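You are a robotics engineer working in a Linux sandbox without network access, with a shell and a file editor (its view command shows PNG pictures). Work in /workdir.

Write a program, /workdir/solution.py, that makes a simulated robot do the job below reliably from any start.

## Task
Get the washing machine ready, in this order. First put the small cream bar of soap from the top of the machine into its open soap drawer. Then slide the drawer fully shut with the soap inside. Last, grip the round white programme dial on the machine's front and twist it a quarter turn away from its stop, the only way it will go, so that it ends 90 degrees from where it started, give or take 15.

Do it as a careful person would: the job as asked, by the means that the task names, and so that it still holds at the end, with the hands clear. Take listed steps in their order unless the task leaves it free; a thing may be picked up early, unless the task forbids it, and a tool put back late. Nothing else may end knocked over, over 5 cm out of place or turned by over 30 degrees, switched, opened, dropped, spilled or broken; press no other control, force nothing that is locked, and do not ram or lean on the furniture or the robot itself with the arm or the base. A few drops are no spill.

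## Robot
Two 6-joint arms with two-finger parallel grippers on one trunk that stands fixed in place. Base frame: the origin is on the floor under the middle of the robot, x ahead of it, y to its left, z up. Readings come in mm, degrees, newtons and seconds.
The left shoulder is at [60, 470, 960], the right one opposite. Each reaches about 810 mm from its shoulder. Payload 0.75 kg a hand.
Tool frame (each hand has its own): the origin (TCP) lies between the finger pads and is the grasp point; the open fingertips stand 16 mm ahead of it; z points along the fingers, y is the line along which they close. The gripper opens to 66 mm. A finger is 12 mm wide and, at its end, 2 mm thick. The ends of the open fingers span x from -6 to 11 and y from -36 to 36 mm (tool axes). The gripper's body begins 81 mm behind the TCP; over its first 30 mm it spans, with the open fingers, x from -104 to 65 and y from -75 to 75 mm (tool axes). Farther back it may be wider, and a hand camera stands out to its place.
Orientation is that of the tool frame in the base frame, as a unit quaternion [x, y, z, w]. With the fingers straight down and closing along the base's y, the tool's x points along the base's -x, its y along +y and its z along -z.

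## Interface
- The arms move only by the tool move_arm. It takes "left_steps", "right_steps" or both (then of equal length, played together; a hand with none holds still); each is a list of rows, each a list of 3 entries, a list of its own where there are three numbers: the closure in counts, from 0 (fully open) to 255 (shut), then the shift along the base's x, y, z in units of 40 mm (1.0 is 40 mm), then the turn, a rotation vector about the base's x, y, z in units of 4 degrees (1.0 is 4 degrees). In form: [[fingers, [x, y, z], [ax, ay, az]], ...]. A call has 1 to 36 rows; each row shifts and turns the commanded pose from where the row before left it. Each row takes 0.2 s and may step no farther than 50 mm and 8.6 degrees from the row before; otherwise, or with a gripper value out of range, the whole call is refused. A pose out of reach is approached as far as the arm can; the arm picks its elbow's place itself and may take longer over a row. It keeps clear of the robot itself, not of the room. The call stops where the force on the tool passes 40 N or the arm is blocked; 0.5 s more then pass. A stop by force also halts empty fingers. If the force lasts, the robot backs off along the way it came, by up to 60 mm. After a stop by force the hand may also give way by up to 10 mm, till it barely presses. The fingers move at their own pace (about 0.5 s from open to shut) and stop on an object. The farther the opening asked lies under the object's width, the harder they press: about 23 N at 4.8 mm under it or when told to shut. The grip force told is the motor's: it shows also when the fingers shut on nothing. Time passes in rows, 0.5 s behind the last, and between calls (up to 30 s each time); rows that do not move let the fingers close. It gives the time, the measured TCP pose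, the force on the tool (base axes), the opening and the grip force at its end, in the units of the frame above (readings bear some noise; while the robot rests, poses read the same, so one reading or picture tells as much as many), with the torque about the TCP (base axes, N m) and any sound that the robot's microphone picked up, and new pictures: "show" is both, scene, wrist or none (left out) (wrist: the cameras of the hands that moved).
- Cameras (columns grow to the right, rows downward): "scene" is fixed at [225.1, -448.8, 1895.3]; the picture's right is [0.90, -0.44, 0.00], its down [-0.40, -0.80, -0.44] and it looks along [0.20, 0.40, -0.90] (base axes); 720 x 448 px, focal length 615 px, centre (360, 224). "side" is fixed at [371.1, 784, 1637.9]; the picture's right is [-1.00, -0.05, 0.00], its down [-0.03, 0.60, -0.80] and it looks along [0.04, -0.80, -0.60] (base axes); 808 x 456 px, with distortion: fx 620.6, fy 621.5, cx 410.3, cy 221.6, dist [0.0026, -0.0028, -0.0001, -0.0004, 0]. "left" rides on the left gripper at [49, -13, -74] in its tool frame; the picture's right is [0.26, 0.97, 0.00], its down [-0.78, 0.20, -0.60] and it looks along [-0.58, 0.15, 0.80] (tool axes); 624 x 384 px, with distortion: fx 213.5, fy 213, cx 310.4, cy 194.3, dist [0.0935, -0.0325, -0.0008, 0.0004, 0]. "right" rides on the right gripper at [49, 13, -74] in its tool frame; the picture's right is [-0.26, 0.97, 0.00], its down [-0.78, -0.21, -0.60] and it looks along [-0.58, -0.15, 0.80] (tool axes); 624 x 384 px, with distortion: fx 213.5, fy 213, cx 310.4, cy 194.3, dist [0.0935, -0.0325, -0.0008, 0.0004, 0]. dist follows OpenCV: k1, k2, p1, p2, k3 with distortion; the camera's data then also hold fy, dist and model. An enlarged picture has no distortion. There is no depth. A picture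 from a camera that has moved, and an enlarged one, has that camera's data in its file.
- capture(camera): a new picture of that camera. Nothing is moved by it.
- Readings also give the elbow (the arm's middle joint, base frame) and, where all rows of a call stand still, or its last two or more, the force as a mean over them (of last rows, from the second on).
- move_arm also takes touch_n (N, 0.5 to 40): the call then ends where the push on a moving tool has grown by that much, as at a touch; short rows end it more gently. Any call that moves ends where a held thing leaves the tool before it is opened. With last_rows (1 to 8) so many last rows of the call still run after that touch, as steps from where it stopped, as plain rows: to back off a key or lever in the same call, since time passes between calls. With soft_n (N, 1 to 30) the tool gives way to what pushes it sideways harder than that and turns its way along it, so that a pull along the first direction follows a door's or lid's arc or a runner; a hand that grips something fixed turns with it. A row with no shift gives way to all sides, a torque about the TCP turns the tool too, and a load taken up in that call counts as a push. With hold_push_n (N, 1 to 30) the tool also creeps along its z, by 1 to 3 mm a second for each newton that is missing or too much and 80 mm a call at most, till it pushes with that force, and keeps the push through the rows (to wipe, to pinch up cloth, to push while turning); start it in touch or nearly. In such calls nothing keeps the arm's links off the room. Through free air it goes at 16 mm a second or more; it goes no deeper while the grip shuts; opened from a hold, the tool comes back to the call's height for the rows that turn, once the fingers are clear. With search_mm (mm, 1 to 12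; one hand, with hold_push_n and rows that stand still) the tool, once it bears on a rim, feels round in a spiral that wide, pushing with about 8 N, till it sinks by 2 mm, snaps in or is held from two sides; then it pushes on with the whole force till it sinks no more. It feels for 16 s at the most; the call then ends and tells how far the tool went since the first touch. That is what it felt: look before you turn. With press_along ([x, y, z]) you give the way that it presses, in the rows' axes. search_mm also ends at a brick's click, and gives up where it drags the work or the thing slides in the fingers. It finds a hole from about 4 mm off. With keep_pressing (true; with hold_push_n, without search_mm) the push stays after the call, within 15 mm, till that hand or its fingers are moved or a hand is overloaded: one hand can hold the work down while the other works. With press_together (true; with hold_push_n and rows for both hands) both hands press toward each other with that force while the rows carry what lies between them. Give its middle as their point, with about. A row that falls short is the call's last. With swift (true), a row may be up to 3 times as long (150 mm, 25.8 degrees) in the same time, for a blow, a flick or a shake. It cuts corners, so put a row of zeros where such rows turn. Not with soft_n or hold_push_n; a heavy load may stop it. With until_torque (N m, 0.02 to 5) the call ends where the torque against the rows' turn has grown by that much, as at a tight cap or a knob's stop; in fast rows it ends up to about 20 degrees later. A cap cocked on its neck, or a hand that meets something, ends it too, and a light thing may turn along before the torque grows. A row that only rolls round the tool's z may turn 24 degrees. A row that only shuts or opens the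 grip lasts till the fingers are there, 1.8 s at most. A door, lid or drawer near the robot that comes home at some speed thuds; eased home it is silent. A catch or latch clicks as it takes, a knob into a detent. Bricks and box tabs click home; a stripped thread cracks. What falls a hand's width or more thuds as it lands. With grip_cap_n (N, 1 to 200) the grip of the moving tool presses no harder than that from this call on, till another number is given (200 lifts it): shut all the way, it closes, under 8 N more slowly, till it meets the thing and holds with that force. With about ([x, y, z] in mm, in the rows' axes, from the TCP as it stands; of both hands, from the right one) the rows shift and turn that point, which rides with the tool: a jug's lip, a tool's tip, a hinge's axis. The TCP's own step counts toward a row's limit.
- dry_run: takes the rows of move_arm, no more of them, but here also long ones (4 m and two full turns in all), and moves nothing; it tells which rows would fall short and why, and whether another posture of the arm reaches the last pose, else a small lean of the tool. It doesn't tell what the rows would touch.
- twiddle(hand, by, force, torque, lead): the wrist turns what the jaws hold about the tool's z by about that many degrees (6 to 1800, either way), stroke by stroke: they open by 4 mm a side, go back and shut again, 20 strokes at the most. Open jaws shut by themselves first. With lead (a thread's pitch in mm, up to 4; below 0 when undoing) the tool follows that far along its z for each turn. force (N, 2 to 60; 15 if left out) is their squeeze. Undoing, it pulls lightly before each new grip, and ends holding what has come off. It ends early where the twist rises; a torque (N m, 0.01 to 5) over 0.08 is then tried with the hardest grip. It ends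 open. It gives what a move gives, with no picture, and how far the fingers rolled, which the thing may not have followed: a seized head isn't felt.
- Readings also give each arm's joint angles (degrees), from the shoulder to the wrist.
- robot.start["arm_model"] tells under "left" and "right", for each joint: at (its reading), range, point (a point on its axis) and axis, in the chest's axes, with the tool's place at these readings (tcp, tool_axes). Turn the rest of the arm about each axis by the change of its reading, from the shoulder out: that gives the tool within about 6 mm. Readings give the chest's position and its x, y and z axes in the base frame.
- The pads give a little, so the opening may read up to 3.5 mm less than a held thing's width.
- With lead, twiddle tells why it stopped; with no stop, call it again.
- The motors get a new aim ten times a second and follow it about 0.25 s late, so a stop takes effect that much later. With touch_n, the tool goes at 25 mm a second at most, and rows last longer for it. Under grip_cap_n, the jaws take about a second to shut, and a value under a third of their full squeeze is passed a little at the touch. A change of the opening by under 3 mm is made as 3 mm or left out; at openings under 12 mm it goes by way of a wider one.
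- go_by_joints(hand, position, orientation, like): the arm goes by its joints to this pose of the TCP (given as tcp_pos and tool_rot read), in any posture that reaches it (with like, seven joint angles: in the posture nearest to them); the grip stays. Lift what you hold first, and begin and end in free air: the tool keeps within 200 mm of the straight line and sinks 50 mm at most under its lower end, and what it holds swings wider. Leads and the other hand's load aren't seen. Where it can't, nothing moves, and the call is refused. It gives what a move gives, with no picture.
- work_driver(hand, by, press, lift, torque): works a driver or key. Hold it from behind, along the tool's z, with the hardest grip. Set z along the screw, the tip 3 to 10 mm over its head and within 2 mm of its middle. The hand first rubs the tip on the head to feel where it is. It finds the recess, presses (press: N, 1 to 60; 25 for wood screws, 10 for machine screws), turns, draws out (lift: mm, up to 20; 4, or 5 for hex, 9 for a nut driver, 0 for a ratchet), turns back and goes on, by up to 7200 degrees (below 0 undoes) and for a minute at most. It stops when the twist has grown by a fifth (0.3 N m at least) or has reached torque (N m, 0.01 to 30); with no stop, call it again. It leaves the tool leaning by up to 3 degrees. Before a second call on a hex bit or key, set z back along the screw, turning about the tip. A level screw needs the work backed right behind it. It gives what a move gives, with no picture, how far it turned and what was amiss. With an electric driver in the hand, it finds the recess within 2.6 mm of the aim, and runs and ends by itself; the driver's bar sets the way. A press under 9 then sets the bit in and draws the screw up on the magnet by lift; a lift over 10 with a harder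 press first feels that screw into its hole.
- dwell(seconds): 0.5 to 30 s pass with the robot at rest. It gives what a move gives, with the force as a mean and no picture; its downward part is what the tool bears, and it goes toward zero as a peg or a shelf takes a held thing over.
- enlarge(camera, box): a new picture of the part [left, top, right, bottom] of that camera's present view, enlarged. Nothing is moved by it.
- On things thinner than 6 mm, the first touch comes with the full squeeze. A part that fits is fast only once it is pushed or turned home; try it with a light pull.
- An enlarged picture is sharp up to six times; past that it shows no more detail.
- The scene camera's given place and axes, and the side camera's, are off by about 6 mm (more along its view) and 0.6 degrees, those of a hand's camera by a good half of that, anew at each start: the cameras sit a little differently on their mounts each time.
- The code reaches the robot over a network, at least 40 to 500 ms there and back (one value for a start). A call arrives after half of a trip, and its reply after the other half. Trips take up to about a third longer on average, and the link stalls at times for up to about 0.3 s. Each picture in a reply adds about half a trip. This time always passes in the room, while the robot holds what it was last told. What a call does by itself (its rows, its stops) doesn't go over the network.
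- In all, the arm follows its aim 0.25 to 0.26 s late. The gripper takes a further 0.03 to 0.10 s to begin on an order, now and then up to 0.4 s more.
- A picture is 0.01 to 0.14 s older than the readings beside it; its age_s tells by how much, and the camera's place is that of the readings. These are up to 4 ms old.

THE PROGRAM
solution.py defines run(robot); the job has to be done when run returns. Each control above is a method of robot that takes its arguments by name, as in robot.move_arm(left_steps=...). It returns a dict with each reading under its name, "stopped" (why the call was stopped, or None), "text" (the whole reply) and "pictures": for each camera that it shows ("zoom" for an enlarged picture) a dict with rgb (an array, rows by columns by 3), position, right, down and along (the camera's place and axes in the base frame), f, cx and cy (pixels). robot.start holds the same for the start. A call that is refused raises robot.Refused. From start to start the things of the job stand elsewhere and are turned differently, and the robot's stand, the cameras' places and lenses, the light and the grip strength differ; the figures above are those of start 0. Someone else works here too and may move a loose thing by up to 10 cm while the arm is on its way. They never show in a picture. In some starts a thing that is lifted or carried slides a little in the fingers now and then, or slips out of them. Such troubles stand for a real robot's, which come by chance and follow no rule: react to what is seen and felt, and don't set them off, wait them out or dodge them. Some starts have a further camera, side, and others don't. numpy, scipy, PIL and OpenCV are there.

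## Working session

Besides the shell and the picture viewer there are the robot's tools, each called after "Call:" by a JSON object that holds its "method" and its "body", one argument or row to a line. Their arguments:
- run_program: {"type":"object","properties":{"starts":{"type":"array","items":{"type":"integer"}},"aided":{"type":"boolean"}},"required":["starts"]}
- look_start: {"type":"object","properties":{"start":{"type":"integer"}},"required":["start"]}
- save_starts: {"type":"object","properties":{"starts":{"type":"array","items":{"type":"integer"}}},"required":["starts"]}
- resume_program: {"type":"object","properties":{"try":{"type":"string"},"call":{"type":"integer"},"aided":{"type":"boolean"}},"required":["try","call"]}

Start 0 reads:
clock: 0.0
left_tcp_pos: [281.0, 70.7, 1091.9]
left_tool_rot: [0.0, 1.0, 0.005, -0.004]
left_ft_force: [0.7, -1.1, 0.8]
left_moment: [0.02, -0.04, -0.01]
left_finger_gap: 66.1
left_grip_force: 0.0
left_joint angles: [61.0, 22.3, 0.0, 52.8, 0.1, 105.6, 61.0]
left_elbow: [142.1, 322.1, 1214.9]
right_tcp_pos: [287.4, -756.0, 1077.2]
right_tool_rot: [-0.001, 1.0, 0.014, -0.012]
right_ft_force: [0.0, -0.6, 0.2]
right_moment: [0.05, 0.02, 0.0]
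right_finger_gap: 66.1
right_grip_force: 0.0
right_joint angles: [-51.5, 2.7, 0.0, 83.5, -0.1, 96.0, -51.6]
right_elbow: [105.8, -528.1, 1256.9]
chest position: [-0.1, 0.2, 959.9]
chest axes: [[1.0, 0.0, 0.0], [0.0, 1.0, 0.0], [0.0, 0.0, 1.0]]
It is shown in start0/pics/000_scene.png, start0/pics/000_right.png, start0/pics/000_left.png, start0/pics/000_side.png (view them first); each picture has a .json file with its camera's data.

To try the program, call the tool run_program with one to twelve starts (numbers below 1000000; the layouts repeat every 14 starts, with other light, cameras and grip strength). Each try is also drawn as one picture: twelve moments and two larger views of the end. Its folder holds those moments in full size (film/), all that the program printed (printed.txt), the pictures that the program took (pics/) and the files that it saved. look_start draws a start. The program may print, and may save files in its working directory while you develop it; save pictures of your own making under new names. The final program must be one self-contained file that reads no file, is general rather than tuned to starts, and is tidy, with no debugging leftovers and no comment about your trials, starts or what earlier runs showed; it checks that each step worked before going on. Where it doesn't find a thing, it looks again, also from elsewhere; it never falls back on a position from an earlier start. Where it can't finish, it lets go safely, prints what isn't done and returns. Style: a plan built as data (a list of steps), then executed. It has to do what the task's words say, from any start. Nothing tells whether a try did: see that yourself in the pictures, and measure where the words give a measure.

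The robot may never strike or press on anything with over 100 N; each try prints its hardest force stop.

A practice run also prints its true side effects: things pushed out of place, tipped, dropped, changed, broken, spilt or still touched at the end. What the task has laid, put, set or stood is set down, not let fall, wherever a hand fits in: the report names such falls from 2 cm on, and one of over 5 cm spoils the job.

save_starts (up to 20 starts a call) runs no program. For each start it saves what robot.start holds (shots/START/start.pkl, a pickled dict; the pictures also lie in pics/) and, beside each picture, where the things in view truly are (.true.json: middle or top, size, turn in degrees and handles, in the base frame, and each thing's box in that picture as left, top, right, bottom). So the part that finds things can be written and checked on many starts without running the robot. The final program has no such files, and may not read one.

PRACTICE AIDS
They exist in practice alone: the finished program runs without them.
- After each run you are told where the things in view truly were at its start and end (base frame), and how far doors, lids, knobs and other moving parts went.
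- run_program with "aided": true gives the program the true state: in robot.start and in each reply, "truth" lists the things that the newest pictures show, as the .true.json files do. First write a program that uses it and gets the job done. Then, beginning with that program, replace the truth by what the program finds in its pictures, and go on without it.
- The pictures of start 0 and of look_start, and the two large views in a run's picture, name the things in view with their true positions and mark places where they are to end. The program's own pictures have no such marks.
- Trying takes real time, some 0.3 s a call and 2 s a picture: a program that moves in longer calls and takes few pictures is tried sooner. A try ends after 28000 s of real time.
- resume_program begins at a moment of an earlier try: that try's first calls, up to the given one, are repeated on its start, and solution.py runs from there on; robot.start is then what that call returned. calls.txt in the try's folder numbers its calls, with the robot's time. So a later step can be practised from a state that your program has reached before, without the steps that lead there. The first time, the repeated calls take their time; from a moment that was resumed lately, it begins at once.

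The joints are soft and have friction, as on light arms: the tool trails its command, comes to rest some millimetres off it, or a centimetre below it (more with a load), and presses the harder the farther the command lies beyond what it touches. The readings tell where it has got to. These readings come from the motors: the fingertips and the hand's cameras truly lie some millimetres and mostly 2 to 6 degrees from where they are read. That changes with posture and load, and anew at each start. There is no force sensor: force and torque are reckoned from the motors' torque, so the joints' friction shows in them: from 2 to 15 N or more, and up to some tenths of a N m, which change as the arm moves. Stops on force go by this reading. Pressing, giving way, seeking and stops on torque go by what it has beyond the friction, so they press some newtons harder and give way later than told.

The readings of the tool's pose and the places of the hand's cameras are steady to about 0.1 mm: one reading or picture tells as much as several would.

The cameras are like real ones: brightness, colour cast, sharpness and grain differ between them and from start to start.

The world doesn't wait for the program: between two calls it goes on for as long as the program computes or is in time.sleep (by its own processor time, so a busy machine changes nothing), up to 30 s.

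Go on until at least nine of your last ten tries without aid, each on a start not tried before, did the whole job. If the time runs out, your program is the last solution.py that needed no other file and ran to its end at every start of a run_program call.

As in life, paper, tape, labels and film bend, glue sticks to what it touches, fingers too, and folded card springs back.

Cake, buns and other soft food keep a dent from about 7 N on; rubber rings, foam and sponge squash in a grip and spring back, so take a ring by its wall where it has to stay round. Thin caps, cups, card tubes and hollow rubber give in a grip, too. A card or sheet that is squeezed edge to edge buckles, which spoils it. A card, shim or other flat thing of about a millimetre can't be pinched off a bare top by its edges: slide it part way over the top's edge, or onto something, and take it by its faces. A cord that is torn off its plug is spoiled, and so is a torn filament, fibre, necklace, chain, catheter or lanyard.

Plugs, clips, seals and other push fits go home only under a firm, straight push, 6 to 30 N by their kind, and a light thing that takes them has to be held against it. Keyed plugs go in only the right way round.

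```bash
cd /workdir; ls -laR . | head -50; for f in start0/pics/*.json; do echo $f; cat $f; echo; done; nproc; python3 -V; python3 -c "import cv2, scipy, numpy; print(cv2.__version__, scipy.__version__, numpy.__version__)"; pip list 2>/dev/null
```

```text
.:
total 16
drwxr-xr-x  4 agent agent 4096 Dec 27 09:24 .
drwxr-xr-x 22 root  root  4096 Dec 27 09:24 ..
drwxr-xr-x  2 agent agent 4096 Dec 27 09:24 pics
drwxr-xr-x  3 agent agent 4096 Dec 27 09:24 start0

./pics:
total 8
drwxr-xr-x 2 agent agent 4096 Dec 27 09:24 .
drwxr-xr-x 4 agent agent 4096 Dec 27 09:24 ..

./start0:
total 12
drwxr-xr-x 3 agent agent 4096 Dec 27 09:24 .
drwxr-xr-x 4 agent agent 4096 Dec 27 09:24 ..
drwxr-xr-x 2 agent agent 4096 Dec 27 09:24 pics

./start0/pics:
total 1644
drwxr-xr-x 2 agent agent   4096 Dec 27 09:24 .
drwxr-xr-x 3 agent agent   4096 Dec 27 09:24 ..
-rw-r--r-- 1 agent agent    272 Jan  1  1970 000_left.json
-rw-r--r-- 1 agent agent 348531 Jan  1  1970 000_left.png
-rw-r--r-- 1 agent agent    276 Jan  1  1970 000_right.json
-rw-r--r-- 1 agent agent 310048 Jan  1  1970 000_right.png
-rw-r--r-- 1 agent agent    197 Jan  1  1970 000_scene.json
-rw-r--r-- 1 agent agent 492038 Jan  1  1970 000_scene.png
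-rw-r--r-- 1 agent agent    274 Jan  1  1970 000_side.json
-rw-r--r-- 1 agent agent 498664 Jan  1  1970 000_side.png
start0/pics/000_left.json
{"position": [233.6, 56.8, 1167.2], "right": [-0.2562, 0.9666, 0.013], "down": [0.779, 0.1984, 0.5947], "along": [0.5723, 0.1625, -0.8038], "f": 213.5, "cx": 310.4, "cy": 194.3, "fy": 213.0, "dist": [0.0935, -0.0325, -0.0008, 0.0004, 0], "model": "radial", "age_s": 0.026}
start0/pics/000_right.json
{"position": [239.6, -745.7, 1152.8], "right": [0.2549, 0.9667, 0.0227], "down": [0.7893, -0.2216, 0.5725], "along": [0.5585, -0.128, -0.8196], "f": 213.5, "cx": 310.4, "cy": 194.3, "fy": 213.0, "dist": [0.0935, -0.0325, -0.0008, 0.0004, 0], "model": "radial", "age_s": 0.038}
start0/pics/000_scene.json
{"position": [225.1, -448.8, 1895.3], "right": [0.8968, -0.4424, 0.0], "down": [-0.3963, -0.8035, -0.4442], "along": [0.1965, 0.3984, -0.8959], "f": 615.4, "cx": 360.0, "cy": 224.0, "age_s": 0.034}
start0/pics/000_side.json
{"position": [371.1, 784.0, 1637.9], "right": [-0.9987, -0.0501, 0.0], "down": [-0.03, 0.599, -0.8002], "along": [0.0401, -0.7992, -0.5998], "f": 620.6, "cx": 410.3, "cy": 221.6, "fy": 621.5, "dist": [0.0026, -0.0028, -0.0001, -0.0004, 0], "model": "radial", "age_s": 0.015}
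2
Python 3.13.15
4.12.0 1.16.1 2.3.5
```

View /workdir/start0/pics/000_scene.png

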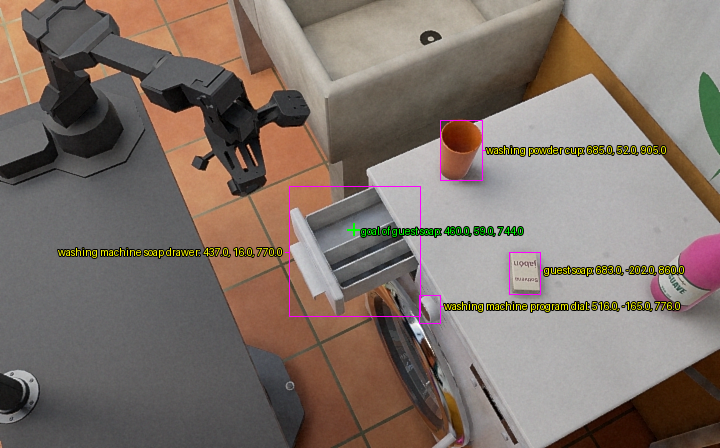

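View /workdir/start0/pics/000_side.png

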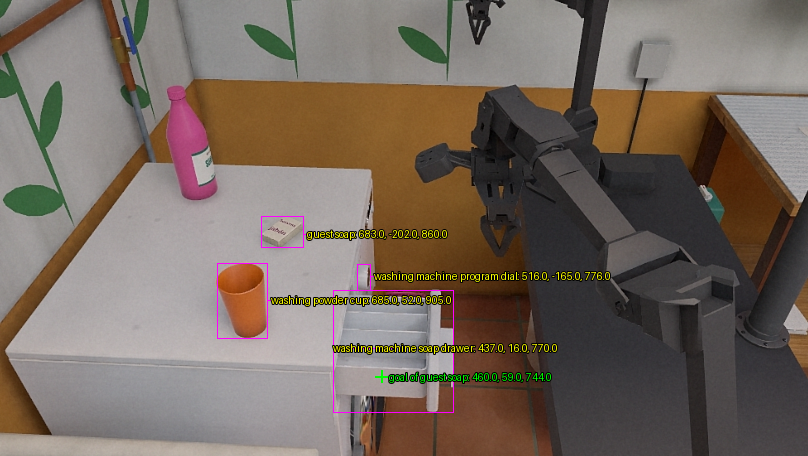

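View /workdir/start0/pics/000_left.png

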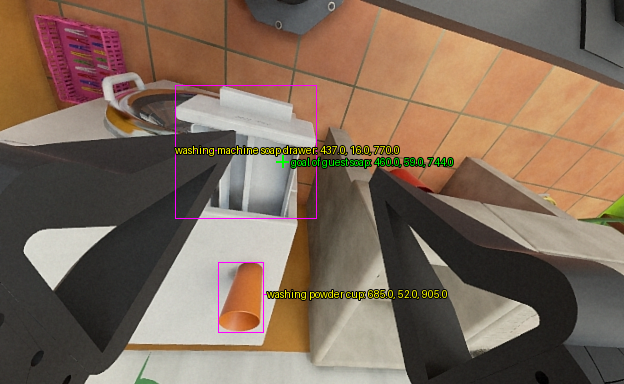

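View /workdir/start0/pics/000_right.png

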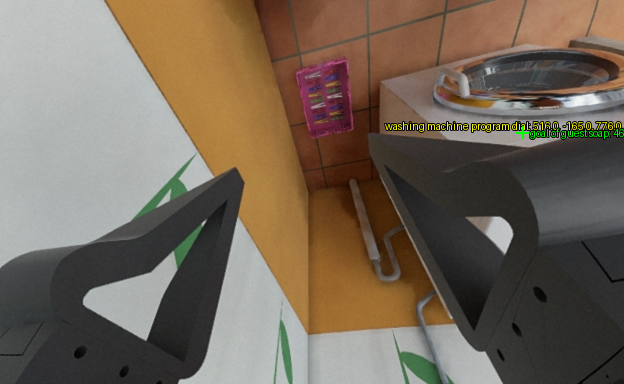

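Call:
{"method": "save_starts", "body": {
  "starts": [0,1,2,3,4,5,6,7,8,9,10,11,12,13,14,15,16,17,18,19]
}}

```text
shots/0: start.pkl, pics/000_scene.true.json, pics/000_right.true.json, pics/000_left.true.json, pics/000_side.true.json
shots/1: start.pkl, pics/000_scene.true.json, pics/000_right.true.json, pics/000_left.true.json, pics/000_side.true.json
shots/2: start.pkl, pics/000_scene.true.json, pics/000_right.true.json, pics/000_left.true.json, pics/000_side.true.json
shots/3: start.pkl, pics/000_scene.true.json, pics/000_right.true.json, pics/000_left.true.json, pics/000_side.true.json
shots/4: start.pkl, pics/000_scene.true.json, pics/000_right.true.json, pics/000_left.true.json, pics/000_side.true.json
shots/5: start.pkl, pics/000_scene.true.json, pics/000_right.true.json, pics/000_left.true.json, pics/000_side.true.json
shots/6: start.pkl, pics/000_scene.true.json, pics/000_right.true.json, pics/000_left.true.json, pics/000_side.true.json
shots/7: start.pkl, pics/000_scene.true.json, pics/000_right.true.json, pics/000_left.true.json, pics/000_side.true.json
shots/8: start.pkl, pics/000_scene.true.json, pics/000_right.true.json, pics/000_left.true.json, pics/000_side.true.json
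shots/9: start.pkl, pics/000_scene.true.json, pics/000_right.true.json, pics/000_left.true.json, pics/000_side.true.json
shots/10: start.pkl, pics/000_scene.true.json, pics/000_right.true.json, pics/000_left.true.json, pics/000_side.true.json
shots/11: start.pkl, pics/000_scene.true.json, pics/000_right.true.json, pics/000_left.true.json, pics/000_side.true.json
shots/12: start.pkl, pics/000_scene.true.json, pics/000_right.true.json, pics/000_left.true.json, pics/000_side.true.json
shots/13: start.pkl, pics/000_scene.true.json, pics/000_right.true.json, pics/000_left.true.json, pics/000_side.true.json
shots/14: start.pkl, pics/000_scene.true.json, pics/000_right.true.json, pics/000_left.true.json, pics/000_side.true.json
shots/15: start.pkl, pics/000_scene.true.json, pics/000_right.true.json, pics/000_left.true.json, pics/000_side.true.json
shots/16: start.pkl, pics/000_scene.true.json, pics/000_right.true.json, pics/000_left.true.json, pics/000_side.true.json
shots/17: start.pkl, pics/000_scene.true.json, pics/000_right.true.json, pics/000_left.true.json, pics/000_side.true.json
shots/18: start.pkl, pics/000_scene.true.json, pics/000_right.true.json, pics/000_left.true.json, pics/000_side.true.json
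shots/19: start.pkl, pics/000_scene.true.json, pics/000_right.true.json, pics/000_left.true.json, pics/000_side.true.json
```

```bash
cd /workdir; ls -R shots/0; cat shots/0/pics/000_scene.true.json; echo; python3 -c "
import pickle,pprint
s=pickle.load(open('shots/0/start.pkl','rb'))
for k,v in s.items():
    if k=='pictures':
        for c,p in v.items(): print(c,{a:(b if a!='rgb' else b.shape) for a,b in p.items()})
    else: print(k, ':'); pprint.pprint(v,width=200)
"
```

```text
shots/0:
pics
start.pkl

shots/0/pics:
000_left.json
000_left.png
000_left.true.json
000_right.json
000_right.png
000_right.true.json
000_scene.json
000_scene.png
000_scene.true.json
000_side.json
000_side.png
000_side.true.json
{"time_s": 0.0, "things": [{"name": "guest soap", "centre": [683.0, -202.0, 860.0], "size": [48.0, 75.0, 20.0], "yaw": 152.0, "tilt": 0, "foot_top_z": [850.0, 870.0], "box": [509, 252, 540, 294]}, {"name": "washing machine soap drawer", "centre": [437.0, 16.0, 770.0], "handles": [[332.0, 20.0, 751.0]], "moves": "slides", "axis": [-1.0, 0.0, 0.0], "now": 170.0, "shut_open": [0.0, 200.0], "box": [289, 186, 420, 316]}, {"name": "washing machine program dial", "centre": [516.0, -165.0, 776.0], "handles": [[514.0, -165.0, 776.0]], "moves": "turns", "axis": [1.0, 0.0, 0.0], "pivot": [526.0, -165.0, 776.0], "now": 0.0, "shut_open": [0.0, 315.0], "box": [419, 295, 440, 323]}, {"name": "washing powder cup", "centre": [685.0, 52.0, 905.0], "size": [76.0, 72.0, 110.0], "yaw": -90.0, "tilt": 0, "foot_top_z": [850.0, 960.0], "box": [440, 120, 482, 180]}]}
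stopped :
None
text :
('clock: 0.0\n'
 'left_tcp_pos: [281.0, 70.7, 1091.9]\n'
 'left_tool_rot: [0.0, 1.0, 0.005, -0.004]\n'
 'left_ft_force: [0.7, -1.1, 0.8]\n'
 'left_moment: [0.02, -0.04, -0.01]\n'
 'left_finger_gap: 66.1\n'
 'left_grip_force: 0.0\n'
 'left_joint angles: [61.0, 22.3, 0.0, 52.8, 0.1, 105.6, 61.0]\n'
 'left_elbow: [142.1, 322.1, 1214.9]\n'
 'right_tcp_pos: [287.4, -756.0, 1077.2]\n'
 'right_tool_rot: [-0.001, 1.0, 0.014, -0.012]\n'
 'right_ft_force: [0.0, -0.6, 0.2]\n'
 'right_moment: [0.05, 0.02, 0.0]\n'
 'right_finger_gap: 66.1\n'
 'right_grip_force: 0.0\n'
 'right_joint angles: [-51.5, 2.7, 0.0, 83.5, -0.1, 96.0, -51.6]\n'
 'right_elbow: [105.8, -528.1, 1256.9]\n'
 'chest position: [-0.1, 0.2, 959.9]\n'
 'chest axes: [[1.0, 0.0, 0.0], [0.0, 1.0, 0.0], [0.0, 0.0, 1.0]]')
clock :
0.0
left_tcp_pos :
[281.0, 70.7, 1091.9]
left_tool_rot :
[0.0, 1.0, 0.005, -0.004]
left_ft_force :
[0.7, -1.1, 0.8]
left_moment :
[0.02, -0.04, -0.01]
left_finger_gap :
66.1
left_grip_force :
0.0
left_joint angles :
[61.0, 22.3, 0.0, 52.8, 0.1, 105.6, 61.0]
left_elbow :
[142.1, 322.1, 1214.9]
right_tcp_pos :
[287.4, -756.0, 1077.2]
right_tool_rot :
[-0.001, 1.0, 0.014, -0.012]
right_ft_force :
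[0.0, -0.6, 0.2]
right_moment :
[0.05, 0.02, 0.0]
right_finger_gap :
66.1
right_grip_force :
0.0
right_joint angles :
[-51.5, 2.7, 0.0, 83.5, -0.1, 96.0, -51.6]
right_elbow :
[105.8, -528.1, 1256.9]
chest position :
[-0.1, 0.2, 959.9]
chest axes :
[[1.0, 0.0, 0.0], [0.0, 1.0, 0.0], [0.0, 0.0, 1.0]]
scene {'position': array([ 225.1, -448.8, 1895.3]), 'right': array([ 0.8968, -0.4424,  0.    ]), 'down': array([-0.3963, -0.8035, -0.4442]), 'along': array([ 0.1965,  0.3984, -0.8959]), 'f': 615.4, 'cx': 360.0, 'cy': 224.0, 'age_s': 0.034, 'rgb': (448, 720, 3)}
right {'position': array([ 239.6, -745.7, 1152.8]), 'right': array([0.2549, 0.9667, 0.0227]), 'down': array([ 0.7893, -0.2216,  0.5725]), 'along': array([ 0.5585, -0.128 , -0.8196]), 'f': 213.5, 'cx': 310.4, 'cy': 194.3, 'fy': 213.0, 'dist': array([ 0.0935, -0.0325, -0.0008,  0.0004,  0.    ]), 'model': 'radial', 'age_s': 0.038, 'rgb': (384, 624, 3)}
left {'position': array([ 233.6,   56.8, 1167.2]), 'right': array([-0.2562,  0.9666,  0.013 ]), 'down': array([0.779 , 0.1984, 0.5947]), 'along': array([ 0.5723,  0.1625, -0.8038]), 'f': 213.5, 'cx': 310.4, 'cy': 194.3, 'fy': 213.0, 'dist': array([ 0.0935, -0.0325, -0.0008,  0.0004,  0.    ]), 'model': 'radial', 'age_s': 0.026, 'rgb': (384, 624, 3)}
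side {'position': array([ 371.1,  784. , 1637.9]), 'right': array([-0.9987, -0.0501,  0.    ]), 'down': array([-0.03  ,  0.599 , -0.8002]), 'along': array([ 0.0401, -0.7992, -0.5998]), 'f': 620.6, 'cx': 410.3, 'cy': 221.6, 'fy': 621.5, 'dist': array([ 0.0026, -0.0028, -0.0001, -0.0004,  0.    ]), 'model': 'radial', 'age_s': 0.015, 'rgb': (456, 808, 3)}
arm_model :
{'left': {'at': [61.02, 22.35, 0.0, 52.8, 0.07, 105.62, 60.95],
          'axis': [[0.0, 0.0, -1.0], [0.8748, 0.4845, 0.0], [0.0, 0.0, 0.0], [0.8748, 0.4845, 0.0], [-0.4683, 0.8455, -0.2564], [0.8749, 0.4842, -0.0012], [0.0075, -0.011, 0.9999]],
          'point': [[60.0, 470.0, -48.1], [60.0, 470.0, 0.0], [60.0, 470.0, 0.0], [141.9, 322.0, 254.8], [235.6, 152.9, 306.1], [282.4, 68.4, 331.7], [281.7, 69.5, 227.0]],
          'range': [[-175.0, 175.0], [-104.0, 70.0], [0.0, 0.0], [2.0, 178.0], [-175.0, 175.0], [-105.0, 126.0], [-175.0, 175.0]],
          'slides': [False, False, False, False, False, False, False],
          'tcp': [281.0, 70.6, 132.0],
          'tool_axes': [[-1.0, 0.0007, 0.0067], [0.0007, 0.9999, 0.011], [-0.0067, 0.011, -0.9999]]},
 'right': {'at': [-51.5, 2.7, 0.0, 83.52, -0.09, 95.96, -51.59],
           'axis': [[0.0, 0.0, 1.0], [0.7826, 0.6225, 0.0], [0.0, 0.0, 0.0], [0.7826, 0.6225, 0.0], [0.6212, -0.7809, 0.066], [0.7826, 0.6225, -0.0016], [-0.0249, 0.0287, -0.9993]],
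           'point': [[60.0, -470.0, -48.0], [60.0, -470.0, 0.0], [60.0, -470.0, 0.0], [105.8, -527.6, 296.9], [230.1, -683.8, 310.1], [292.2, -761.9, 316.7], [289.6, -758.8, 212.0]],
           'range': [[-175.0, 175.0], [-104.0, 70.0], [0.0, 0.0], [2.0, 178.0], [-175.0, 175.0], [-105.0, 126.0], [-175.0, 175.0]],
           'slides': [False, False, False, False, False, False, False],
           'tcp': [287.3, -756.1, 117.1],
           'tool_axes': [[-0.9997, -0.001, 0.0241], [-0.0003, 0.9996, 0.0288], [-0.0241, 0.0287, -0.9993]]}}
```

```bash
cd /workdir; python3 -c "
from PIL import Image
import os
for g in range(0,20,6):
    ims=[Image.open(f'shots/{i}/pics/000_scene.png') for i in range(g,min(g+6,20))]
    M=Image.new('RGB',(1440,448*3))
    for k,im in enumerate(ims): M.paste(im,((k%2)*720,(k//2)*448))
    M.save(f'pics/m{g}.png'); print([i.size for i in ims])
"
```

```text
[(720, 448), (720, 448), (720, 448), (720, 448), (720, 448), (720, 448)]
[(720, 448), (720, 448), (720, 448), (720, 448), (720, 448), (720, 448)]
[(720, 448), (720, 448), (720, 448), (720, 448), (720, 448), (720, 448)]
[(720, 448), (720, 448)]
```

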